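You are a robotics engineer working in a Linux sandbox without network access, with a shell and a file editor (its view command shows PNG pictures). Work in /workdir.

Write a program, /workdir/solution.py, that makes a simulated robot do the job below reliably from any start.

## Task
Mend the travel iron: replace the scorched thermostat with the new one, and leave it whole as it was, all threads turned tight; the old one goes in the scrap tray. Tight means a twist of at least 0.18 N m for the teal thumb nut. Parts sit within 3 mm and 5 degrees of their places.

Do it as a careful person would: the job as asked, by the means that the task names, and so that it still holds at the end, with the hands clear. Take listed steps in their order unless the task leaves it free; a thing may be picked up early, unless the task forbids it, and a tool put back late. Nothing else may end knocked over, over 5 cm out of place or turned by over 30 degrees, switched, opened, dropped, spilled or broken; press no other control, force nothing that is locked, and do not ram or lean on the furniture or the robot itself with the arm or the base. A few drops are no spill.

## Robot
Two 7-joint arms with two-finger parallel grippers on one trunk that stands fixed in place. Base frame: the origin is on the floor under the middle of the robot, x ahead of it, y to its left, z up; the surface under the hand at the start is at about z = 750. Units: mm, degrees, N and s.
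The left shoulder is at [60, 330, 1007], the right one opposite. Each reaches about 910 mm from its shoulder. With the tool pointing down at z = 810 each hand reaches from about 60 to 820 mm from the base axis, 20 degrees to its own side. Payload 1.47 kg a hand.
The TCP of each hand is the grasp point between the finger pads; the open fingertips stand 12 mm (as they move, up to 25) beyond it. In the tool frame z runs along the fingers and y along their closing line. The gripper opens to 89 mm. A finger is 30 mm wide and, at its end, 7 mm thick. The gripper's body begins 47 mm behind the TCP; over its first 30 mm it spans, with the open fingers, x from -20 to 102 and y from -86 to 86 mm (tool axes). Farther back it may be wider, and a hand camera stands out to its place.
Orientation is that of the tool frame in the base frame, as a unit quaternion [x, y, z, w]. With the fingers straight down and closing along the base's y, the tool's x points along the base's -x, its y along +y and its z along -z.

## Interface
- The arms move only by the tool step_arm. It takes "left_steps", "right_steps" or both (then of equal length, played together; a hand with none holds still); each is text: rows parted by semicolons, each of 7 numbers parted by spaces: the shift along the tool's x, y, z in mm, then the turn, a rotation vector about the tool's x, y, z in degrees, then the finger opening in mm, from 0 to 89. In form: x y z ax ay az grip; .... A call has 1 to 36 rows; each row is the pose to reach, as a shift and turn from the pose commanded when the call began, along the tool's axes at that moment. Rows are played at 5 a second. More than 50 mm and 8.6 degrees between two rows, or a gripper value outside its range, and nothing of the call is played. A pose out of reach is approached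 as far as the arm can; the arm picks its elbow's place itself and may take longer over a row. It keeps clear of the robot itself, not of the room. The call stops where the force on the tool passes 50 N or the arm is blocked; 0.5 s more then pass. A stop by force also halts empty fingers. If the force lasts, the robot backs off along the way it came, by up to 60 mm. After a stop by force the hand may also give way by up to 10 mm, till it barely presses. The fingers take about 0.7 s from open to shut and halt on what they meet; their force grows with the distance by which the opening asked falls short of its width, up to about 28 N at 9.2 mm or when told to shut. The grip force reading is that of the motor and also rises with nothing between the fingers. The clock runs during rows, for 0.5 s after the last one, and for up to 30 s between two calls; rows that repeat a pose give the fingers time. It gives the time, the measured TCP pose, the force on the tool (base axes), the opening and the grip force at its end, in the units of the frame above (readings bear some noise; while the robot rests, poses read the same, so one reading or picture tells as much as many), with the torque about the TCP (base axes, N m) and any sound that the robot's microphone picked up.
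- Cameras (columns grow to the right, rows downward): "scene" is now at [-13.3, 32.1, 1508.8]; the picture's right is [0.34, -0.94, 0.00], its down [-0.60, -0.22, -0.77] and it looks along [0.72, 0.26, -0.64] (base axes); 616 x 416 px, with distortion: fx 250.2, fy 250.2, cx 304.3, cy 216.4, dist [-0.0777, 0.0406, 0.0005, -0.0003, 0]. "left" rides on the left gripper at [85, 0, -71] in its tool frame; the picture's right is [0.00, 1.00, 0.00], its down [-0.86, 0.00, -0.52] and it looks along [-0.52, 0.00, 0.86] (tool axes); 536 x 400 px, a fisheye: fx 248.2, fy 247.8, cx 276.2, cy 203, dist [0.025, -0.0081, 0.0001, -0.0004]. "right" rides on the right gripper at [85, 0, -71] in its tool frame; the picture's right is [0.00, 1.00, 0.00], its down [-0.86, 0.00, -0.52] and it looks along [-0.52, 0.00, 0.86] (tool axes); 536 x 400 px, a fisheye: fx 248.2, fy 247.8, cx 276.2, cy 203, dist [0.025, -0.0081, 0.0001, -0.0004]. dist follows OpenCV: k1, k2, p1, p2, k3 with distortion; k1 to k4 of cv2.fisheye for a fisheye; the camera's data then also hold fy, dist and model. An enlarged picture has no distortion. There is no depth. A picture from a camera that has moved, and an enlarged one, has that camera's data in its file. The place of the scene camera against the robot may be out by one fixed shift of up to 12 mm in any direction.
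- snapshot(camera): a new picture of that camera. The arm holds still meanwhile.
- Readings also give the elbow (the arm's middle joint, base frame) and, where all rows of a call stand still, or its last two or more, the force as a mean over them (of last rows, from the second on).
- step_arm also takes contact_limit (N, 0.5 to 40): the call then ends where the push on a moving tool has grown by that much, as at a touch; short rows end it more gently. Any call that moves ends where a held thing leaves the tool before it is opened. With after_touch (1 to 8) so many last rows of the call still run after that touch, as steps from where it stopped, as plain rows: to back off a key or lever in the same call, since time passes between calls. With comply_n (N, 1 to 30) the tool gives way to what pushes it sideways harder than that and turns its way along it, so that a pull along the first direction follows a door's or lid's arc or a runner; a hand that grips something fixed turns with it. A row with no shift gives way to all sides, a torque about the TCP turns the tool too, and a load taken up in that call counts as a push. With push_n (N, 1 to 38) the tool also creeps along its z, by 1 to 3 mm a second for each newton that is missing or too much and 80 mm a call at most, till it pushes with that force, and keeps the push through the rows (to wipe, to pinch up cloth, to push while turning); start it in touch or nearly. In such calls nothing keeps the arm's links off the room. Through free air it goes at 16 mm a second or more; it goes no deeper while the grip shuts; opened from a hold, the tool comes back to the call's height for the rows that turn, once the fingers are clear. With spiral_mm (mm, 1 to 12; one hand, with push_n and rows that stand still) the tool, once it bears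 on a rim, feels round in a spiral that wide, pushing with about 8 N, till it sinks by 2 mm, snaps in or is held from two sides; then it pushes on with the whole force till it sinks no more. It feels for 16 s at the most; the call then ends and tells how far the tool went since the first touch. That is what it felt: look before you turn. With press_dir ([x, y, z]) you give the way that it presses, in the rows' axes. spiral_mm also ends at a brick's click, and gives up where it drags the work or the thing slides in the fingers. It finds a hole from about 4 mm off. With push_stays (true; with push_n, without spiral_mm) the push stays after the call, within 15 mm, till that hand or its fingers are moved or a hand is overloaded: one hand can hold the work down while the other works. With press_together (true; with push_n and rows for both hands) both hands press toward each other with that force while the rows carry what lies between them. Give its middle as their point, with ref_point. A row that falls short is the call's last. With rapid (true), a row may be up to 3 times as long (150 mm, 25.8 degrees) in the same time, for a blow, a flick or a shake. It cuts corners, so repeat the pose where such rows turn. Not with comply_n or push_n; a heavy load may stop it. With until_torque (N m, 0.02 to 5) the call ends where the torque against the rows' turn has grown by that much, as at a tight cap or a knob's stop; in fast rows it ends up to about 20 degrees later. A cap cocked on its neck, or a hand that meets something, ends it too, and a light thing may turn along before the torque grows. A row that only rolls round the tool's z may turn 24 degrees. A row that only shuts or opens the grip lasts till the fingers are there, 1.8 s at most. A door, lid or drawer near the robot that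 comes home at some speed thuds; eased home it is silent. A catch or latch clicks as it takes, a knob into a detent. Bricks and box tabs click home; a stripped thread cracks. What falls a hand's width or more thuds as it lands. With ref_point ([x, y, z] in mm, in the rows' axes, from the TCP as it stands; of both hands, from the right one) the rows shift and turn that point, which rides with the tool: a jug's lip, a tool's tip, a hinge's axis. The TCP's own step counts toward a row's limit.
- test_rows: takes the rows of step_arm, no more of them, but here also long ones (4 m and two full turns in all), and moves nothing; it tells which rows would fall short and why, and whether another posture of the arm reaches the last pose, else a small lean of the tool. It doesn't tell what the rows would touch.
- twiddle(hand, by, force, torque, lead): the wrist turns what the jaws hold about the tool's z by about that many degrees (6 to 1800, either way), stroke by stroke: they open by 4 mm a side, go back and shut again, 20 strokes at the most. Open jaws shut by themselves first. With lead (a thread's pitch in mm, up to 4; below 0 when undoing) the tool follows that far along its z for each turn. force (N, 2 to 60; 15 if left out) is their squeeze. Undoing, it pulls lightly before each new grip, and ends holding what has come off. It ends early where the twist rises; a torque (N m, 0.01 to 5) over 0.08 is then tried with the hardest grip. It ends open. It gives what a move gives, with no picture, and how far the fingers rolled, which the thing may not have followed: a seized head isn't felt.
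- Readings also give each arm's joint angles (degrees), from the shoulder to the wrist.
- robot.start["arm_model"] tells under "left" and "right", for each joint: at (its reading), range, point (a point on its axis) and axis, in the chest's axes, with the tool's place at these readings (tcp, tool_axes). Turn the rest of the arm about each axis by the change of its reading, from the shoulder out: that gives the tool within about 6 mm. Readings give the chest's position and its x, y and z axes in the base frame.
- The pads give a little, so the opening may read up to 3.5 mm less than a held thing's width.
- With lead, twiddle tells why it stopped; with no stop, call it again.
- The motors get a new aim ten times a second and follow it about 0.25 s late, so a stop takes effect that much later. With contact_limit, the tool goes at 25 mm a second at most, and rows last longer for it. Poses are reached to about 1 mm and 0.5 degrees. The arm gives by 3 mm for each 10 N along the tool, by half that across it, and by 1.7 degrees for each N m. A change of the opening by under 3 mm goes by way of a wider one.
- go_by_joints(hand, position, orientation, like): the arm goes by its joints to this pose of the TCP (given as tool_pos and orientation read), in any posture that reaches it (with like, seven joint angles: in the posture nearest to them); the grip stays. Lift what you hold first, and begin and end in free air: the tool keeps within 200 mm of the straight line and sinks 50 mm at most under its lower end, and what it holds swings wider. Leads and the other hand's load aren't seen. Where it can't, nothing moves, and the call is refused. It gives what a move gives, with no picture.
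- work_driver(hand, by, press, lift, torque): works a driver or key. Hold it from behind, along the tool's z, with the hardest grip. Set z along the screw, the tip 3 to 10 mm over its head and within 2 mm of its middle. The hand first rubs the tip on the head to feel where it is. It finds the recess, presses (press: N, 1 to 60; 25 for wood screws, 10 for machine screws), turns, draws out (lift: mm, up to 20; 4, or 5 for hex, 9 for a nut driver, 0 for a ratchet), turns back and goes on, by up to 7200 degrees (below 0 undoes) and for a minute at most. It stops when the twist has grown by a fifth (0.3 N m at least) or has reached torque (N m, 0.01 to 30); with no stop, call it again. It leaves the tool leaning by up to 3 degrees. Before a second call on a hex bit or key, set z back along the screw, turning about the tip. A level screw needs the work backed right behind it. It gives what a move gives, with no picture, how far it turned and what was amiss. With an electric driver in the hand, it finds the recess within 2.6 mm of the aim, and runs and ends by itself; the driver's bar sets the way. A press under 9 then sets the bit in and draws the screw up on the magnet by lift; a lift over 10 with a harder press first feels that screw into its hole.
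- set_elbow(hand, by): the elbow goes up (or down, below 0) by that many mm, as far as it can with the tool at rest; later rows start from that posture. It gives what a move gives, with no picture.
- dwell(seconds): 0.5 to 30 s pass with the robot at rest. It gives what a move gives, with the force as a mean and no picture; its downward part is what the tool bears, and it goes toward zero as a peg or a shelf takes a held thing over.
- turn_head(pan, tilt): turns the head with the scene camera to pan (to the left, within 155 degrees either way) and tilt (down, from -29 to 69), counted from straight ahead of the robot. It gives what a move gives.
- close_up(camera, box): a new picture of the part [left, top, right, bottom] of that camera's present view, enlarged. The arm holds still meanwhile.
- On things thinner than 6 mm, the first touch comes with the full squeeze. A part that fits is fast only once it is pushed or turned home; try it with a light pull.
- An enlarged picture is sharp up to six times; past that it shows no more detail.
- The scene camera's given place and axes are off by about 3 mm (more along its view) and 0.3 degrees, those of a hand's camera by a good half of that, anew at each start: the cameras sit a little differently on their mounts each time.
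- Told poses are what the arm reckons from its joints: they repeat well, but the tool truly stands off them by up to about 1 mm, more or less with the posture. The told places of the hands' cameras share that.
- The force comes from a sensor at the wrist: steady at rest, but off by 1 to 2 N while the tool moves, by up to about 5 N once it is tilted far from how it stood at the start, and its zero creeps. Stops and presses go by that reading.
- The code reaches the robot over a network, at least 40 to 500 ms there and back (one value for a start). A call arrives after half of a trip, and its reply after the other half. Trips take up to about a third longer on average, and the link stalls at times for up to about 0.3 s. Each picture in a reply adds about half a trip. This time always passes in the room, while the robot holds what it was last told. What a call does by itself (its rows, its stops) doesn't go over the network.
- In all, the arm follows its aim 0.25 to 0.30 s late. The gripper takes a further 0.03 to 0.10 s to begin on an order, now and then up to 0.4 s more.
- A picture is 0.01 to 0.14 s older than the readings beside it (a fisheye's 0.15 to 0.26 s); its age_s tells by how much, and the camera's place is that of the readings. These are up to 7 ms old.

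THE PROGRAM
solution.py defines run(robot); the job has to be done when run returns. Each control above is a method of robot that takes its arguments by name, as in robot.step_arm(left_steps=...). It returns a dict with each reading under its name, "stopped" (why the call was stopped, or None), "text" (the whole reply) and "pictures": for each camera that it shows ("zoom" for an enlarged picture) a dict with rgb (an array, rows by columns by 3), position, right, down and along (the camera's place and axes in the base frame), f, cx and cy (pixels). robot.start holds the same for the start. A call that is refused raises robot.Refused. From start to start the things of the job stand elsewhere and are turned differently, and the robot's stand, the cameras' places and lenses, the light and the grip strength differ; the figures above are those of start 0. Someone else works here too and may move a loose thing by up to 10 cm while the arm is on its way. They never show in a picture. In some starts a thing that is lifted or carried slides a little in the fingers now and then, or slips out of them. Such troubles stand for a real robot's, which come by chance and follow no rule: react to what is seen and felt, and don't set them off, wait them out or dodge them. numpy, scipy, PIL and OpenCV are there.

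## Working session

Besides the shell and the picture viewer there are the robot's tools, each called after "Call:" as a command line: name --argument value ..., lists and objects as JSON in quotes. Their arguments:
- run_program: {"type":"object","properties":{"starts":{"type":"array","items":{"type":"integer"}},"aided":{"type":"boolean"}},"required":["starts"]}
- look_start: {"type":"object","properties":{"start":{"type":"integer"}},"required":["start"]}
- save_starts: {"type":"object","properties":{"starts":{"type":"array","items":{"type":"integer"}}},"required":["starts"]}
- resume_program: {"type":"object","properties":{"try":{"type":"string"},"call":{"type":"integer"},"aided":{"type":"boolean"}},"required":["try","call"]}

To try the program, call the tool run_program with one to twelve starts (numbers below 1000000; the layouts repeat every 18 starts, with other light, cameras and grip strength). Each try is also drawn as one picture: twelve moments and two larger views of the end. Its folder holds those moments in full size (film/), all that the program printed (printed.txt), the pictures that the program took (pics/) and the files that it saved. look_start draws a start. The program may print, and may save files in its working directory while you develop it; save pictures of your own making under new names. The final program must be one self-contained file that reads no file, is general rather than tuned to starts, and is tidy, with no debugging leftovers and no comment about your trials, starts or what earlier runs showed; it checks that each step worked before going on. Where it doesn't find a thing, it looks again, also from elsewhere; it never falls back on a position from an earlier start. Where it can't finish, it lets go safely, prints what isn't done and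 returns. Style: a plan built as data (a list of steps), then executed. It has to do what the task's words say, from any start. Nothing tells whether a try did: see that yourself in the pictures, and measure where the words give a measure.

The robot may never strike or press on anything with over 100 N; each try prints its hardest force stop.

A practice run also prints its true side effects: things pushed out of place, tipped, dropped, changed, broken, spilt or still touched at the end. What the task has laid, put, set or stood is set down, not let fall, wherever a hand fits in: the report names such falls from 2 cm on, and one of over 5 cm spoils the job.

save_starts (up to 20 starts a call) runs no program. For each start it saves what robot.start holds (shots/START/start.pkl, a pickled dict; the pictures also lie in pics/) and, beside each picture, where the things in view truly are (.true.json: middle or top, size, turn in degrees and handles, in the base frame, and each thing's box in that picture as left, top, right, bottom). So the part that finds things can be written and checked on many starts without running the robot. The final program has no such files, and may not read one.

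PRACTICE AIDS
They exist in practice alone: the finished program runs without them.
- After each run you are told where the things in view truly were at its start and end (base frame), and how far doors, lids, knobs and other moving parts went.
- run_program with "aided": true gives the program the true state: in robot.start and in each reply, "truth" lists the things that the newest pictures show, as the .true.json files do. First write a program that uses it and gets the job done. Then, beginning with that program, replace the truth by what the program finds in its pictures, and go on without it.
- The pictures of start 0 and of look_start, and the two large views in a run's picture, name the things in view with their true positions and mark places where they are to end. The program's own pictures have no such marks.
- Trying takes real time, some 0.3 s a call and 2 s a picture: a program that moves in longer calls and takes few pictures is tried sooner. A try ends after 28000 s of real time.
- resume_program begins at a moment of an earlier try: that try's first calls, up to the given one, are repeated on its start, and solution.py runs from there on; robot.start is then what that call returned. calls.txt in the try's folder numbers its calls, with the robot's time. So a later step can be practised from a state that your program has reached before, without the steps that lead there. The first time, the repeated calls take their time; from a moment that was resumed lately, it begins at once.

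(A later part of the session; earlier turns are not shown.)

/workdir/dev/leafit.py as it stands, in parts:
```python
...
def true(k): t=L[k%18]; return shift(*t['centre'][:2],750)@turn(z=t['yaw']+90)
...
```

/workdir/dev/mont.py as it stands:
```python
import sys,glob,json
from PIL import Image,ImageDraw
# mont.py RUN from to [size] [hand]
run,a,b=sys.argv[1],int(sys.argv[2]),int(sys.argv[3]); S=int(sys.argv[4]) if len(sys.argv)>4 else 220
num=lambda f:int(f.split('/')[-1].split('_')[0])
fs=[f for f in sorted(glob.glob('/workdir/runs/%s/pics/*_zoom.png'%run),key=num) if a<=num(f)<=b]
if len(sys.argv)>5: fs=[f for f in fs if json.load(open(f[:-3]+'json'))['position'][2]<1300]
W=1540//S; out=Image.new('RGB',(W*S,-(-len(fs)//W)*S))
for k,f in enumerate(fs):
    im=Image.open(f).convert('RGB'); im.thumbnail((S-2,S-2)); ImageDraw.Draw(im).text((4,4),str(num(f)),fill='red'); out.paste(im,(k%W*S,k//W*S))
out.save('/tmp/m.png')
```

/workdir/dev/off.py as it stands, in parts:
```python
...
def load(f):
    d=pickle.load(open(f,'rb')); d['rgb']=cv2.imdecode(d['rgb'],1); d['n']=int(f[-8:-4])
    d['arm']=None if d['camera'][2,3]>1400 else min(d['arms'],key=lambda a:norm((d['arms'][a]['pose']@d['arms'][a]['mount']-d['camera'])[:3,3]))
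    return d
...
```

View /tmp/m211.png

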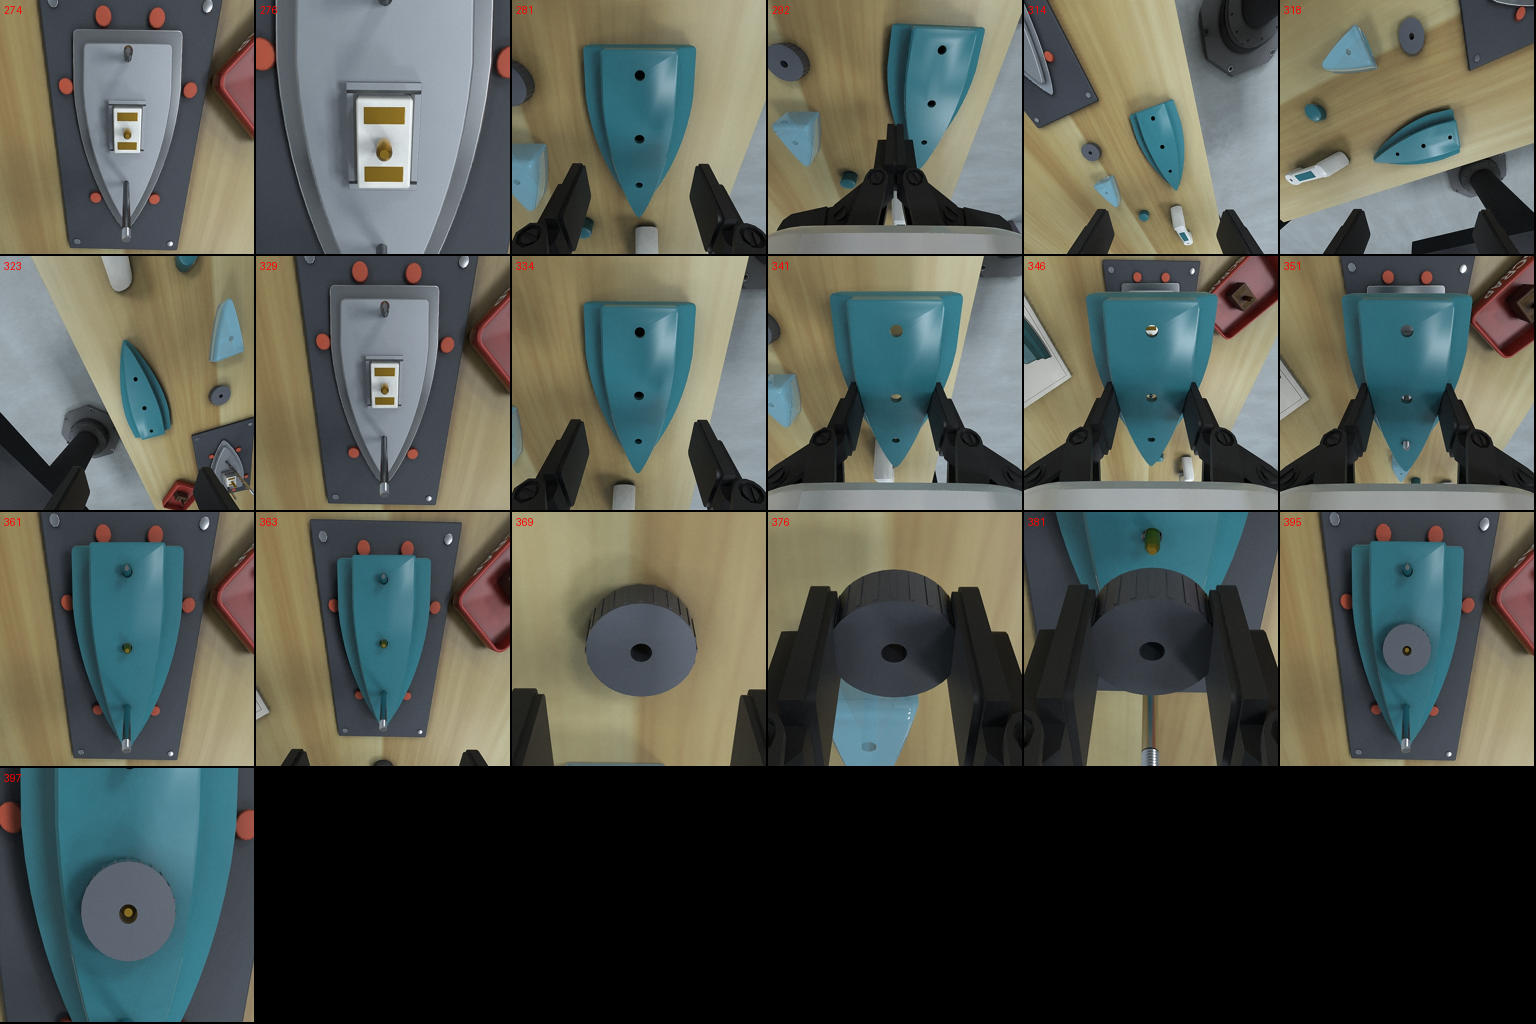

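View /tmp/m210.png

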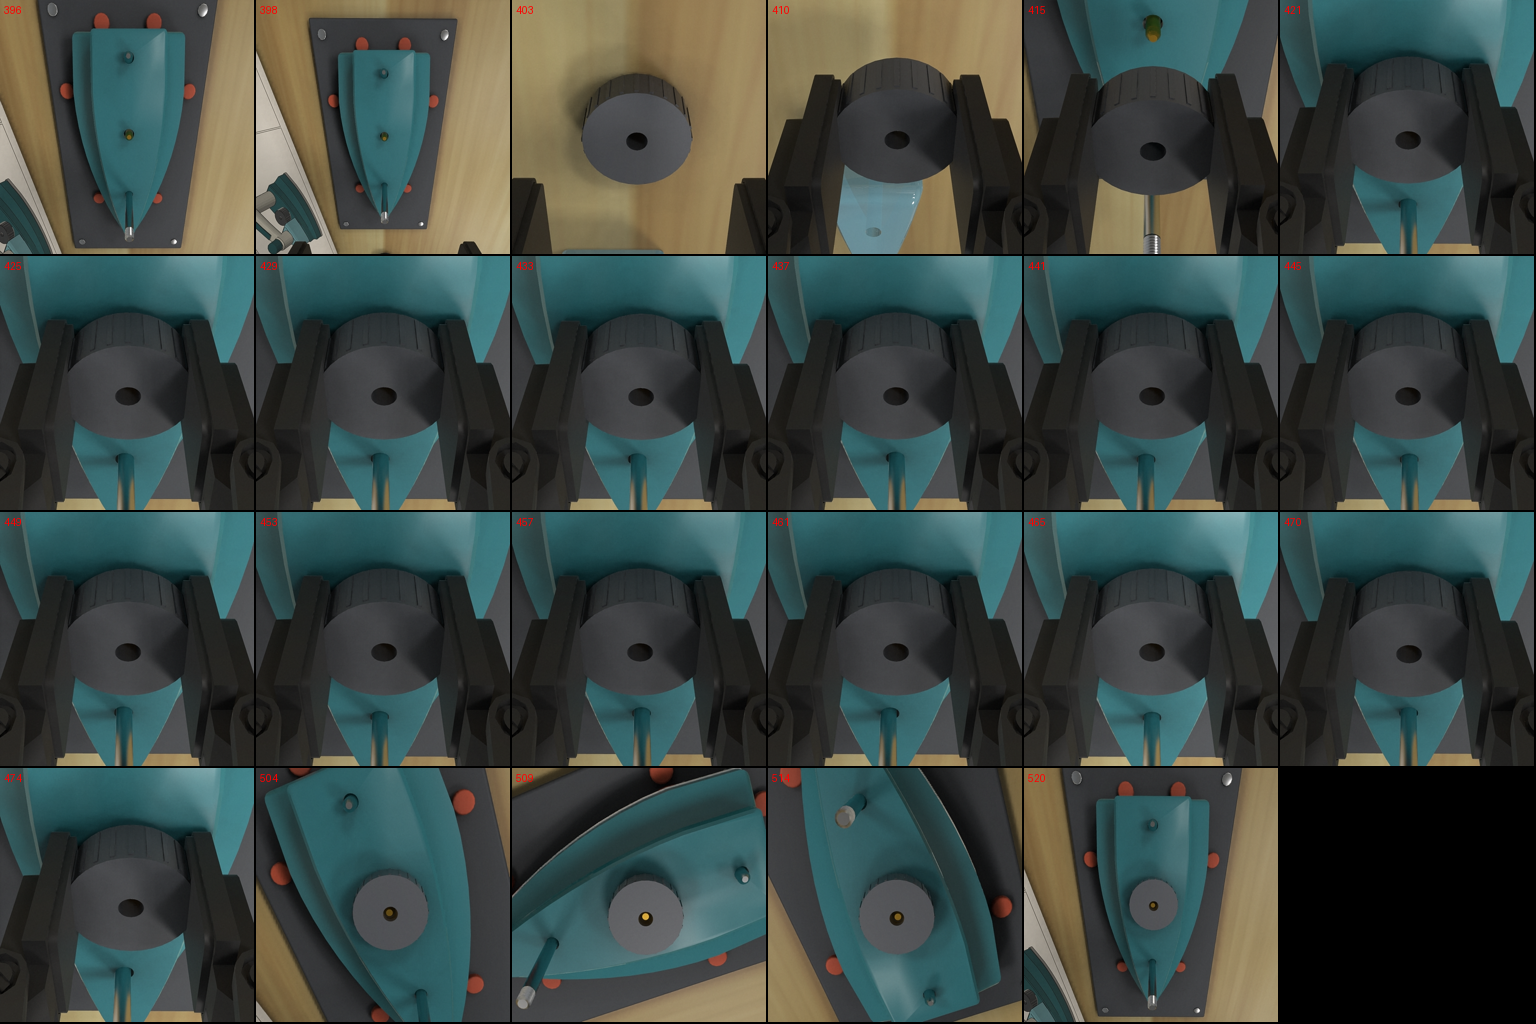

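```bash
cd /workdir; wc solution.py
```

```text
 1711  9715 80278 solution.py
```

```bash
cd /workdir && sed -n 1180,1700p solution.py
```

```text
    def take_stock(self, *forgotten):
        """Check with the head's camera what lies on the table, and find what is missing."""
        self.withdraw()
        self.chart(self.overview())
        for thing in forgotten:
            self.poses.pop(thing, None)
        loose = [thing for thing in LOOSE if thing not in (*self.stack, *forgotten)]
        for thing, pose in list(self.poses.items()):
            if thing in loose and not self.refresh(thing, self.scene_view(apply(pose, thing.shape.skin))):
                del self.poses[thing]
        for thing in loose:
            if thing not in self.poses:
                self.find(thing)

    # ---- things that may be anywhere

    def patches(self, thing, view, overlap):
        """The points on the table where the view shows something like the thing."""
        height = self.table + np.ptp(thing.shape.corners[:, 2]) / 2
        return [point for point in blobs(view.behind(self.others()), thing, height, overlap)
                if on_map(self.top, point) and view.behind(self.clutter).unhidden(point[None])[0]]

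    def lying(self, thing, point, rest):
        """The poses of a thing that lies so at this point, turned every way."""
        return [self.resting(thing, point, turn(z=self.heading + yaw) @ rest.attitude)
                for yaw in thing.yaws(rest.attitude, 8)]

    def spot(self, thing, overview, sigma=LYING):
        """The pose of a thing that the head's camera sees upright on the table, or None."""
        reach = 0.7 * thing.shape.radius + 14
        for point in self.patches(thing, overview, 0)[:4]:
            view = self.scene_view(point + block([-1, 1], [-1, 1], [0]) * (thing.shape.radius + reach / 2))
            views = [view.behind(self.others())]
            guesses = search(views, thing.shape, self.lying(thing, point, thing.rests[0]), reach)
            pose, agreement = best_fit(views, thing, guesses[:3], sigma)
            if agreement > SURE:
                return pose
        return None

    def find(self, thing):
        self.withdraw()
        pose = self.spot(thing, self.overview())
        self.poses[thing] = self.hunt(thing) if pose is None else pose

    def hunt(self, thing):
        """The pose of a thing that may lie anywhere and anyhow."""
        visited = []
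        for point in self.leads(thing):
            if all(norm((point - other)[:2]) > 20 for other in visited):
                visited.append(point)
                pose, agreement = self.examine(thing, point)
                if agreement > SURE:
                    return thing.rest_at(pose)[1]
        raise Trouble(f"the {thing.name} is not to be found")

    def leads(self, thing):
        """Points worth a close look: what the head sees, the iron, what the hands see round it, the stand."""
        self.withdraw()
        overview, plate = self.overview(), self.poses[PLATE]
        yield from self.patches(thing, overview, 0)[:3]
        yield apply(plate @ thing.seat, thing.shape.middle)
        yield from self.patches(thing, overview, 0.3)[:4]
        for place in sorted(block([0, 220, -220, 440, -440], [-70, 150], [0]), key=norm):
            for view in self.views_of(apply(plate, place), 150, 1):
                yield from self.patches(thing, view, 0.3)[:2]
        yield from apply(plate, sorted(block(range(-100, 101, 50), [-50, 0, 50], [20]), key=norm))

    def views_of(self, point, radius, count):
        """Pictures of what lies round a point, from as many sides, by the hand that reaches best."""
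        distance = 150 + radius + 0.5 * (min(on_map(self.height_map(80), point) - self.table, 130))
        posts = {}
        for arm in sorted(self.arms, key=lambda arm: norm(arm.shoulder - point) + 150 * (not arm.calibrated)):
            sides = [arm.side * (side + np.array([0, 25, -25])) for side in (70, 160, 250)]
            tools = [next(self.vantages(arm, point, distance, yaws), None) for yaws in sides]
            posts[arm] = [tool for tool in tools if tool is not None][:count]
        arm, views = max(posts, key=lambda arm: len(posts[arm])), []
        for tool in posts[arm]:
            self.call_in(arm)
            self.travel(arm, tool)
            arm.grip(89)
            views.append(arm.look(point + block([-radius, radius], [-radius, radius], [0])))
        return views

    def examine(self, thing, point):
        """The likeliest pose of a thing near a point, and its agreement with pictures from several sides."""
        shape, reach = thing.shape, 0.5 * thing.shape.radius + 22
        views = [view.behind(self.others()).between_blockers()
                 for view in self.views_of(point, shape.radius + reach / 2, 3)]
        if not views:
            return None, 0.0
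        flat = [self.lying(thing, point, rest) for rest in thing.rests]
        guesses = [guess for poses in flat for guess in search(views, shape, poses, reach)[:2]]
        seat = self.poses[SOLE] @ thing.seat
        if norm((apply(seat, shape.middle) - point)[:2]) < reach:
            guesses.append(seat)
        plainly = best_fit(views, thing, guesses, LYING)
        if plainly[1] > 0.85 or len(views) == 1:
            return plainly
        tumbles = Rotation.random(1200 if thing.period else 200, 0).as_rotvec(degrees=True)
        poses = sum(flat, [self.resting(thing, point, turn(*tumble)) for tumble in tumbles])
        guesses = [plainly[0]]
        for height in np.arange(12, min(on_map(self.height_map(reach), point) - self.table, 80) + 13, 28):
            guesses += search(views, shape, [raised(pose, height) for pose in poses], reach, 15)[:8]
        anyhow = best_fit(views, thing, guesses, ANYHOW)
        return anyhow if anyhow[1] > plainly[1] + 0.05 else plainly


# ---------------------------------------------------------------- choosing hand, grip and place

SLACK = 14  # by how much the fingers open wider than a part
HOVER = 48  # how far over the table things are carried, at least


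class Planner(Lookout):
    """Chooses where a part goes next, and with which hand and grip."""

    def __init__(self, robot):
        super().__init__(robot)
        self.tried = collections.Counter()  # the grips taken in this step

    def seats(self, part):
        return [self.poses[SOLE] @ part.seat @ turn(z=yaw) for yaw in range(0, 360, part.period or 30)]

    def tray_places(self, part):
        return [self.poses[TRAY] @ shift(x, 0, TRAY_FLOOR) @ turn(z=yaw)
                for x in (0, -15, 15) for yaw in range(0, 360, 30)]

    def free_places(self, part, near, attitudes, count):
        """Poses on the table with room all round, nearest to a point first."""
        free = self.free_map(part)
        spots = block(MAP_X[::2], MAP_Y[::2], [self.table])
        in_reach = np.any([norm(spots - arm.shoulder) < 735 for arm in self.arms], axis=0)
        spots = spots[in_reach & (on_map(free, spots) > 45)]
        places, taken = [], []
        for spot in spots[np.argsort(norm(spots - near))]:
            if any(norm(spot - other) < 50 for other in taken):
                continue
            poses = [self.resting(part, spot, attitude) for attitude in attitudes]
            if all(on_map(free, apply(pose, part.shape.skin)).min() > 32 for pose in poses):
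                places += poses
                taken.append(spot)
                if len(taken) == count:
                    break
        return places

    def parking_places(self, part):
        attitude = turn(z=self.heading) @ part.rests[0].attitude
        return self.free_places(part, apply(self.poses[SOLE], part.parking), [attitude], 12)

    def relay_places(self, part, attitude, near):
        """Places where a part can be laid down so, turned any way, to be taken anew."""
        return self.free_places(part, near, [turn(z=yaw) @ attitude for yaw in range(0, 360, 30)], 6)

    def over_seat(self, part, pose):
        """How far a part is over its seat in the iron; infinite if it is not on its pins."""
        x, y, z = (inv(self.poses[SOLE] @ part.seat) @ pose)[:3, 3]
        return z if np.hypot(x, y) < 6 and z < part.lift - 10 and pose[2, 2] > 0.9 else np.inf

    def rise(self, part, pose):
        """How far a part has to go up from this pose to be clear."""
        height = self.over_seat(part, pose)
        return HOVER if height == np.inf else part.lift - height

    def leeway(self, part, tool, opening):
        """How far the hand is from the table and from all things but the part."""
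        hand = hand_shape(min(round(opening), 89), flat=lean_of(tool) > FLAT)
        return min(self.altitude(hand, tool) + 2, self.room(hand, tool, part))

    def effort(self, arm, part, pose, grip):
        """How awkward it is to hold the part so at this pose; infinite if the arm can't."""
        tool, rise = pose @ grip.pose, self.rise(part, pose)
        lean, (twist, bend, roll) = lean_of(tool), arm.wrist_at(tool)
        spare = min(arm.spare_reach(tool), arm.spare_reach(raised(tool, rise)))
        if not (lean < 62 and twist < 95 and 20 < bend < 105 and -2 < spare < 440
                and max(abs(roll), abs(arm.roll_at(tool))) < 155):
            return np.inf
        room = min(self.leeway(part, at, grip.width + slack)
                   for at, slack in [(tool, 0), (tool, SLACK), (backed(tool, HOVER), SLACK)])
        if room < 0:
            return np.inf
        usual = self.poses[SOLE] @ DOWNWARD
        return (lean / 15 + twist / 60 + (30 / bend) ** 2 + 10 / (2 + room) + 20 / (5 + spare)
                + angle(tool[:3, 0], usual[:3, 0]) / 180 + self.arms.index(arm))

    def route(self, part, rest, goals, exact):
        """The next leg of the easiest way to a goal: (arm, grip, where to, whether that is the goal)."""
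        grasps = list(itertools.product(self.arms, rest.grips))
        firsts = [(self.effort(arm, part, self.poses[part], grip) + self.tried[grip] ** 2 / 3, arm, grip)
                  for arm, grip in grasps if grip.exact or part not in self.stack]

        def legs(starts, ends, must_be_exact):
            return [(cost + self.effort(arm, part, end, grip) + norm((end - ends[0])[:3, 3]) / 100, arm, grip, end)
                    for cost, arm, grip in starts if cost < np.inf and grip.exact >= must_be_exact for end in ends]

        def easiest(options):
            return min(options, key=lambda option: option[0], default=(np.inf,))

        cost, *leg = easiest(legs(firsts, goals, exact))
        if cost < np.inf:
            return *leg, True
        lasts = [easiest(legs([(0.0, arm, grip)], goals, exact))[:3] for arm, grip in grasps]
        lasts = [last for last in lasts if last[0] < np.inf]
        options = []
        nearby = (500, 0, self.table), self.poses[part][:3, 3]
        for place in [place for near in nearby for place in self.relay_places(part, rest.attitude, near)]:
            onward = min((cost + self.effort(arm, part, place, grip) for cost, arm, grip in lasts), default=np.inf)
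            if onward < np.inf:
                options += legs([(cost + onward, arm, grip) for cost, arm, grip in firsts], [place], False)
        cost, *leg = easiest(options)
        if cost == np.inf:
            raise Mishap(f"no hand can take the {part.name} to its place")
        return *leg, False


# ---------------------------------------------------------------- handling

ATTEMPTS = 8  # at one step
PITCH = 1.0  # of the nut's thread
SEATED = 2.8  # how far over its seat a part may seem to be when it is home
THREAD = 6.5  # how far over its seat the nut meets the thread
TIGHT = 0.3  # N m
REAR_PIN = 20  # how far over their seats the skirt and the handle are clear of the rear pin


class Fitter(Planner):
    """Takes parts up, sets them down and fits them into the iron."""

    def bring(self, part, places, finish):
        """Take a part to one of its places; by way of the table if it lies wrong or no one grip can do it."""
        for _ in range(ATTEMPTS):
            rest, pose = part.rest_at(self.poses[part])
            goals = places(part) if rest.onward is None else self.relay_places(part, rest.onward, pose[:3, 3])
            arm, grip, goal, direct = self.route(part, rest, goals, finish == self.insert)
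            self.call_in(arm)
            self.pick(arm, part, grip)
            if direct and rest.onward is None:
                return finish(arm, goal)
            self.set_down(arm, goal)
        raise Mishap(f"the {part.name} did not get to its place")

    # ---- taking up

    def grasp(self, arm, part, grip):
        approach = min(self.rise(part, self.poses[part]), HOVER)
        self.tried[grip] += 1
        arm.grip(grip.width + SLACK)
        self.travel(arm, raised(self.poses[part] @ grip.pose, approach))
        self.measure(arm, part)
        target = self.poses[part] @ grip.pose
        arm.settle(raised(target, approach))
        if arm.feel(target, 6) and norm((arm.pose - target)[:3, 3]) > 2.5:
            raise Mishap(f"the fingers met something at the {part.name}")
        arm.grip(0)
        if abs(arm.width - grip.width) > 3.5:
            raise Mishap(f"the fingers did not shut on the {part.name}")

    def pick(self, arm, part, grip):
        self.grasp(arm, part, grip)
        hold = inv(arm.pose) @ self.poses[part]
        clear = arm.aim[2, 3] + self.rise(part, self.poses[part])
        if part in self.stack:
            if part is NUT:
                self.unscrew(arm)
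            self.stack.remove(part)
        del self.poses[part]
        arm.load, arm.hold = part, hold
        if arm.feel(raised(arm.aim, clear - arm.aim[2, 3]), 15) and arm.width > 10:
            raise Mishap(f"the {part.name} did not come up")
        self.check_hold(arm)

    def unscrew(self, arm):
        for _ in range(6):
            arm.twiddle(by=-1800, force=30, lead=-PITCH, torque=0.6)
            if arm.opening == 0:
                return
        raise Mishap("the nut did not come off")

    def check_hold(self, arm):
        """Measure how the part sits in the fingers; in their shade its colour tells nothing."""
        part = replace(arm.load, colour=ANY_COLOUR)
        view = arm.look(apply(arm.pose @ arm.hold, part.shape.skin), 7).behind(self.others())
        if arm.width < 10:
            raise Mishap(f"the {part.name} slipped out of the fingers")
        known, yaw = arm.pose @ arm.hold, 2 * (len(part.yaws(arm.hold, 2)) > 1)
        slid = [arm.pose @ shift(z=down) @ about((0, 0, 15), turn(y=pitch)) @ arm.hold
                for down in range(-3, 13, 3) for pitch in range(-40, 41, 4)]
        pose, agreement = track(view, part, known, slid, 5, (3, 1, 1.5, 1, 4, yaw), arm.pose)
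        if agreement < FITS:
            raise Mishap(f"the {part.name} is not in the fingers as it was")
        unslid, as_well = best_fit([view], part, [known], (1.5, 1, 0.2, 0.05, 0.05, yaw), arm.pose, rough=False)
        if apart(part.shape, pose, unslid) < 2.2 and as_well > agreement - 0.08:
            pose = unslid
        arm.hold = inv(arm.pose) @ pose

    # ---- setting down

    def above(self, arm, goal):
        """The tool pose that holds the part clear over its goal."""
        part, tool = arm.load, goal @ inv(arm.hold)
        if self.leeway(part, tool, arm.width) < -2.5:
            raise Mishap(f"the {part.name} has slid too far in the fingers")
        return raised(tool, self.rise(part, goal))

    def carry(self, arm, goal):
        self.travel(arm, arm.lifted(self.above(arm, goal), 10))

    def hover(self, arm, goal):
        """Bring the held part right over its goal."""
        self.carry(arm, goal)
        self.check_hold(arm)
        arm.settle(self.above(arm, goal))

    def height(self, arm, goal):
        """How far the held part is over its goal."""
        middle = arm.load.shape.middle
        return (apply(arm.pose @ arm.hold, middle) - apply(goal, middle))[2]

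    def lower(self, arm, goal, force, tolerance):
        """Lower the held part till it bears on something; tells whether that is at the goal."""
        touched = arm.feel(raised(arm.aim, -self.height(arm, goal) - 8), force)
        if arm.width < 10 or self.height(arm, goal) > tolerance:
            self.check_hold(arm)
        return touched and self.height(arm, goal) <= tolerance

    def release(self, arm, pose):
        part, arm.load = arm.load, None
        self.poses[part] = pose
        arm.grip(arm.width + SLACK)
        arm.go(backed(arm.aim, min(self.rise(part, pose), HOVER)), stride=15)

    def set_down(self, arm, goal):
        part = arm.load
        self.hover(arm, goal)
        if not (self.lower(arm, goal, 2.5, 4) or self.lower(arm, goal, 5, 7)):
            raise Mishap(f"the {part.name} did not come to rest where it should")
        self.release(arm, goal)
        self.measure(arm, part)

    def set_in_tray(self, arm, goal):
        in_tray = inv(self.poses[TRAY]) @ goal
        self.carry(arm, goal)
        self.measure(arm, TRAY)
        self.set_down(arm, self.poses[TRAY] @ in_tray)

    # ---- fitting

    def insert(self, arm, goal):
        part = arm.load
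        self.hover(arm, goal)
        if lean_of(arm.aim) > (6 if part is NUT else 15):
            raise Mishap(f"the {part.name} has turned too far in the fingers")
        self.ease_in(arm, goal, THREAD + 0.7 if part is NUT else SEATED)
        self.stack.append(part)
        if part is NUT:
            self.screw(arm, goal)
        else:
            self.release(arm, goal)
        arm = self.measure_iron()
        seat = self.poses[part]
        self.measure(arm, part)
        error = six_of(inv(seat) @ self.poses[part])
        if norm(error[:3]) > 2.5 or abs(error[5]) > 3.5:
            raise Mishap(f"the {part.name} does not sit right")

    def ease_in(self, arm, goal, tolerance):
        """Lower a part on its pins; where it catches, aim anew, and then a little to each side."""
        part, stud = arm.load, apply(self.poses[SOLE], STUD)
        lowest, tries = np.inf, 0
        while not self.lower(arm, goal, 3.5 if lowest == np.inf else 6, tolerance):
            height = self.height(arm, goal)
            lowest, tries = (height, 0) if height < lowest - 2 else (lowest, tries + 1)
            if tries > 12:
                raise Mishap(f"the {part.name} sticks {height:.0f} mm over its seat")
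            if part in (SKIRT, HANDLE) and height < REAR_PIN and tries % 3:
                nudged = about(stud, turn(z=0.6 * (tries // 3 + 1) * (-1) ** (tries % 3))) @ goal
            else:
                nudged = shift(*apply(turn(z=137.5 * tries), (0.7 * np.sqrt(tries), 0, 0))) @ goal
            arm.feel(raised(nudged @ inv(arm.hold), height + 3), 12)

    def screw(self, arm, goal):
        """Run the held nut down, and see that it is tight at two tries in a row."""
        arm.load, self.poses[NUT] = None, goal
        grips = NUT.rests[0].grips
        square = min((goal @ grip.pose for grip in grips), key=lambda tool: angle(tool[:3, 0], arm.aim[:3, 0]))
        tight = []
        for _ in range(12):
            stopped = arm.twiddle(by=360, force=30, lead=PITCH, torque=TIGHT)["stopped"]
            if arm.width < grips[0].width - 4:
                raise Mishap("the nut fell off the stud")
            tight.append("torque asked for" in (stopped or ""))
            if tight[-2:] == [True, True]:
                break
            arm.feel(raised(square, 2), 10)
        else:
            raise Mishap("the nut did not get tight")
        if len(tight) < THREAD / PITCH - 1:
            raise Mishap("the nut got stuck on its way down")

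    # ---- getting free

    def let_go(self):
        """Put down whatever the hands hold, and lift them clear."""
        for arm in self.arms:
            arm.rest()
            if arm.load and arm.width > 10 and self.back_off(arm):
                self.lay_aside(arm)
            arm.load = None
            arm.grip(max(arm.opening, arm.width + SLACK * (arm.opening == 0)))
            self.back_off(arm)

    def back_off(self, arm):
        """Go straight up, off the iron's pins if over them; tells whether the way was free."""
        over_iron = norm((arm.aim - self.poses.get(SOLE, arm.aim))[:2, 3]) < 60
        up = arm.lifted(arm.aim, self.table + (175 if over_iron else 130) - arm.aim[2, 3])
        return up is arm.aim or not arm.feel(up, 15)

    def lay_aside(self, arm):
        """Lower the held part by touch: on a free spot nearby if the arm gets there, and level if it can be."""
        part = arm.load
        rest, pose = part.rest_at(arm.aim @ arm.hold)
        grip = Grip(inv(pose) @ arm.aim, arm.width)
        for attitude, near in itertools.product((rest.attitude, pose), (pose[:3, 3], arm.shoulder + (450, 0, 0))):
            places = self.relay_places(part, attitude, near)
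            efforts = [self.effort(arm, part, place, grip) for place in places]
            if min(efforts, default=np.inf) < np.inf:
                with contextlib.suppress(Mishap):
                    self.travel(arm, raised(places[np.argmin(efforts)] @ grip.pose, HOVER))
                    break
        for force in (2.5, 5):
            arm.feel(raised(arm.aim, -self.altitude(part.shape, arm.aim @ arm.hold) - 15), force)
        self.release(arm, arm.aim @ arm.hold)


# ---------------------------------------------------------------- the job

class Job(Fitter):
    """The steps of the plan."""

    def __init__(self, robot):
        super().__init__(robot)
        self.home = None  # where the iron stood at first

    def perform(self, step, *parts):
        """Do one step; after a mishap, see how things stand and try anew."""
        self.tried.clear()
        for attempt in range(ATTEMPTS):
            try:
                if attempt:
                    self.recover(*parts)
                return step(self, *parts)
            except Mishap as mishap:
                print(f"Trying again: {mishap}.")
        raise Trouble("it went wrong too often")

    def recover(self, *parts):
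        """Get the hands free, and find out where everything is; the step's parts may lie anyhow."""
        self.let_go()
        if self.home is None:
            return
        self.stack = [part for part in self.stack if part not in parts]
        self.take_stock(*parts)
        for part in parts:
            self.poses[part] = self.hunt(part)
            if self.over_seat(part, self.poses[part]) < SEATED + THREAD * (part is NUT):
                self.stack.append(part)
        self.measure_iron()

    def survey(self):
        for arm in self.arms:
            arm.raise_elbow()
        self.find_iron()
        self.call_in(self.arms[0])
        self.home = self.poses[SOLE]

    def take_off(self, part):
        self.bring(part, self.parking_places, self.set_down)

    def scrap(self, part):
        middle = apply(inv(self.poses[TRAY]) @ self.poses[part], [part.shape.middle])
        if TRAY.shape.depth(middle)[0] < -4:
            self.bring(part, self.tray_places, self.set_in_tray)

    def put_on(self, part):
        self.bring(part, self.seats, self.insert)

    def straighten(self):
        """Slide the iron back, if the work has shifted it in its stand."""
        arm = self.measure_iron()
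        if norm((self.home - self.poses[SOLE])[:3, 3]) > 1.5:
            grip = HANDLE.rests[0].grips[0]
            self.grasp(arm, HANDLE, grip)
            arm.feel(self.home @ HANDLE.seat @ grip.pose, 12)
            arm.grip(grip.width + SLACK)
            self.measure_iron()


PLAN = [
    ("find the iron", Job.survey),
    ("find the scrap tray and the new thermostat", Job.take_stock),
    ("unscrew the thumb nut", Job.take_off, NUT),
    ("take off the handle", Job.take_off, HANDLE),
    ("take off the water tank", Job.take_off, TANK),
    ("take off the heat wheel", Job.take_off, WHEEL),
    ("take off the skirt", Job.take_off, SKIRT),
    ("put the scorched thermostat in the scrap tray", Job.scrap, OLD),
    ("measure the empty soleplate", Job.measure_iron),
    ("put in the new thermostat", Job.put_on, NEW),
    ("put on the skirt", Job.put_on, SKIRT),
    ("put on the heat wheel", Job.put_on, WHEEL),
    ("put on the water tank", Job.put_on, TANK),
    ("put on the handle", Job.put_on, HANDLE),
    ("screw on the thumb nut", Job.put_on, NUT),
    ("leave the iron where it stood", Job.straighten),
    ("look over the table", Job.take_stock),
    ("see that the scorched thermostat is still in the tray", Job.scrap, OLD),
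    ("take the hands away", Job.withdraw),
]


def run(robot):
```

```bash
cd /workdir; python dev/mont.py 029_start210 474 600 256 hand && cp /tmp/m.png /tmp/m210.png; sed -n 405,425p runs/029_start210/calls.txt | cut -c1-260; ls shots | head -30; python - <<'E'
import json,glob
f=sorted(glob.glob('/workdir/shots/0/pics/*scene.true.json')+glob.glob('/workdir/shots/1/pics/*scene.true.json'))
print(f)
print(json.dumps(json.load(open(f[0])))[:3500])
E
grep -n "WHEEL" solution.py
```

```text
405 823.9 s step_arm
406 824.2 s close_up
407 825.5 s step_arm
408 826.9 s step_arm
409 827.9 s step_arm
410 828.1 s close_up
411 829.4 s step_arm
412 830.7 s step_arm
413 831.6 s step_arm
414 831.8 s close_up
415 833.1 s step_arm
416 834.6 s step_arm
417 835.5 s step_arm
418 835.7 s close_up
419 837.0 s step_arm
420 838.3 s step_arm
421 839.2 s step_arm
422 839.5 s close_up
423 840.8 s step_arm
424 842.0 s step_arm
425 843.0 s step_arm
0
1
10
11
12
13
14
15
16
17
2
3
4
5
6
7
8
9
['/workdir/shots/0/pics/000_scene.true.json', '/workdir/shots/1/pics/000_scene.true.json']
{"time_s": 0.0, "things": [{"name": "new thermostat", "centre": [461.0, -129.0, 770.0], "size": [34.0, 22.0, 40.0], "yaw": 174.0, "tilt": 0, "foot_top_z": [750.0, 789.0], "box": [399, 311, 409, 325]}, {"name": "teal iron skirt", "centre": [643.0, 152.0, 780.0], "size": [177.0, 90.0, 35.0], "yaw": -90.0, "tilt": 0, "foot_top_z": [763.0, 798.0], "box": [311, 243, 357, 268]}, {"name": "grey heat wheel", "centre": [643.0, 130.0, 805.0], "size": [34.0, 33.0, 14.0], "yaw": -90.0, "tilt": 0, "foot_top_z": [798.0, 812.0], "box": [335, 244, 344, 254]}, {"name": "blue water tank", "centre": [643.0, 193.0, 814.0], "size": [73.0, 43.0, 32.0], "yaw": -90.0, "tilt": 0, "foot_top_z": [798.0, 830.0]}, {"name": "white iron handle", "centre":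 [643.0, 133.0, 828.0], "size": [134.0, 32.0, 60.0], "yaw": -90.0, "tilt": 0, "foot_top_z": [798.0, 858.0], "box": [322, 235, 357, 256]}, {"name": "teal thumb nut", "centre": [643.0, 182.0, 867.0], "size": [27.0, 27.0, 18.0], "yaw": -90.0, "tilt": 0, "foot_top_z": [858.0, 876.0], "box": [323, 230, 331, 238]}, {"name": "scrap tray", "top": [562.0, -122.0, 754.0], "size": [104.0, 74.0], "yaw": -2.0}, {"name": "scrap tray", "centre": [562.0, -122.0, 762.0], "size": [110.0, 80.0, 25.0], "yaw": -2.0, "tilt": 0, "foot_top_z": [750.0, 775.0], "box": [390, 275, 417, 310]}, {"name": "iron soleplate", "centre": [643.0, 152.0, 813.0], "size": [180.0, 92.0, 111.0], "yaw": -90.0, "tilt": 0, "foot_top_z": [758.0, 869.0], "box": [311, 244, 357, 269]}]}
433:WHEEL = Thing("heat wheel", wheel_shape(), GREY, 0, wheel_rests(), shift(-22, 0, 48), 40, (195, 0, 0), reversible=True)
437:LOOSE = TRAY, SKIRT, HANDLE, TANK, WHEEL, NUT, OLD, NEW
896:        self.stack = [SOLE, OLD, SKIRT, WHEEL, TANK, HANDLE, NUT]  # the parts in the iron
1683:    ("take off the heat wheel", Job.take_off, WHEEL),
1689:    ("put on the heat wheel", Job.put_on, WHEEL),
```

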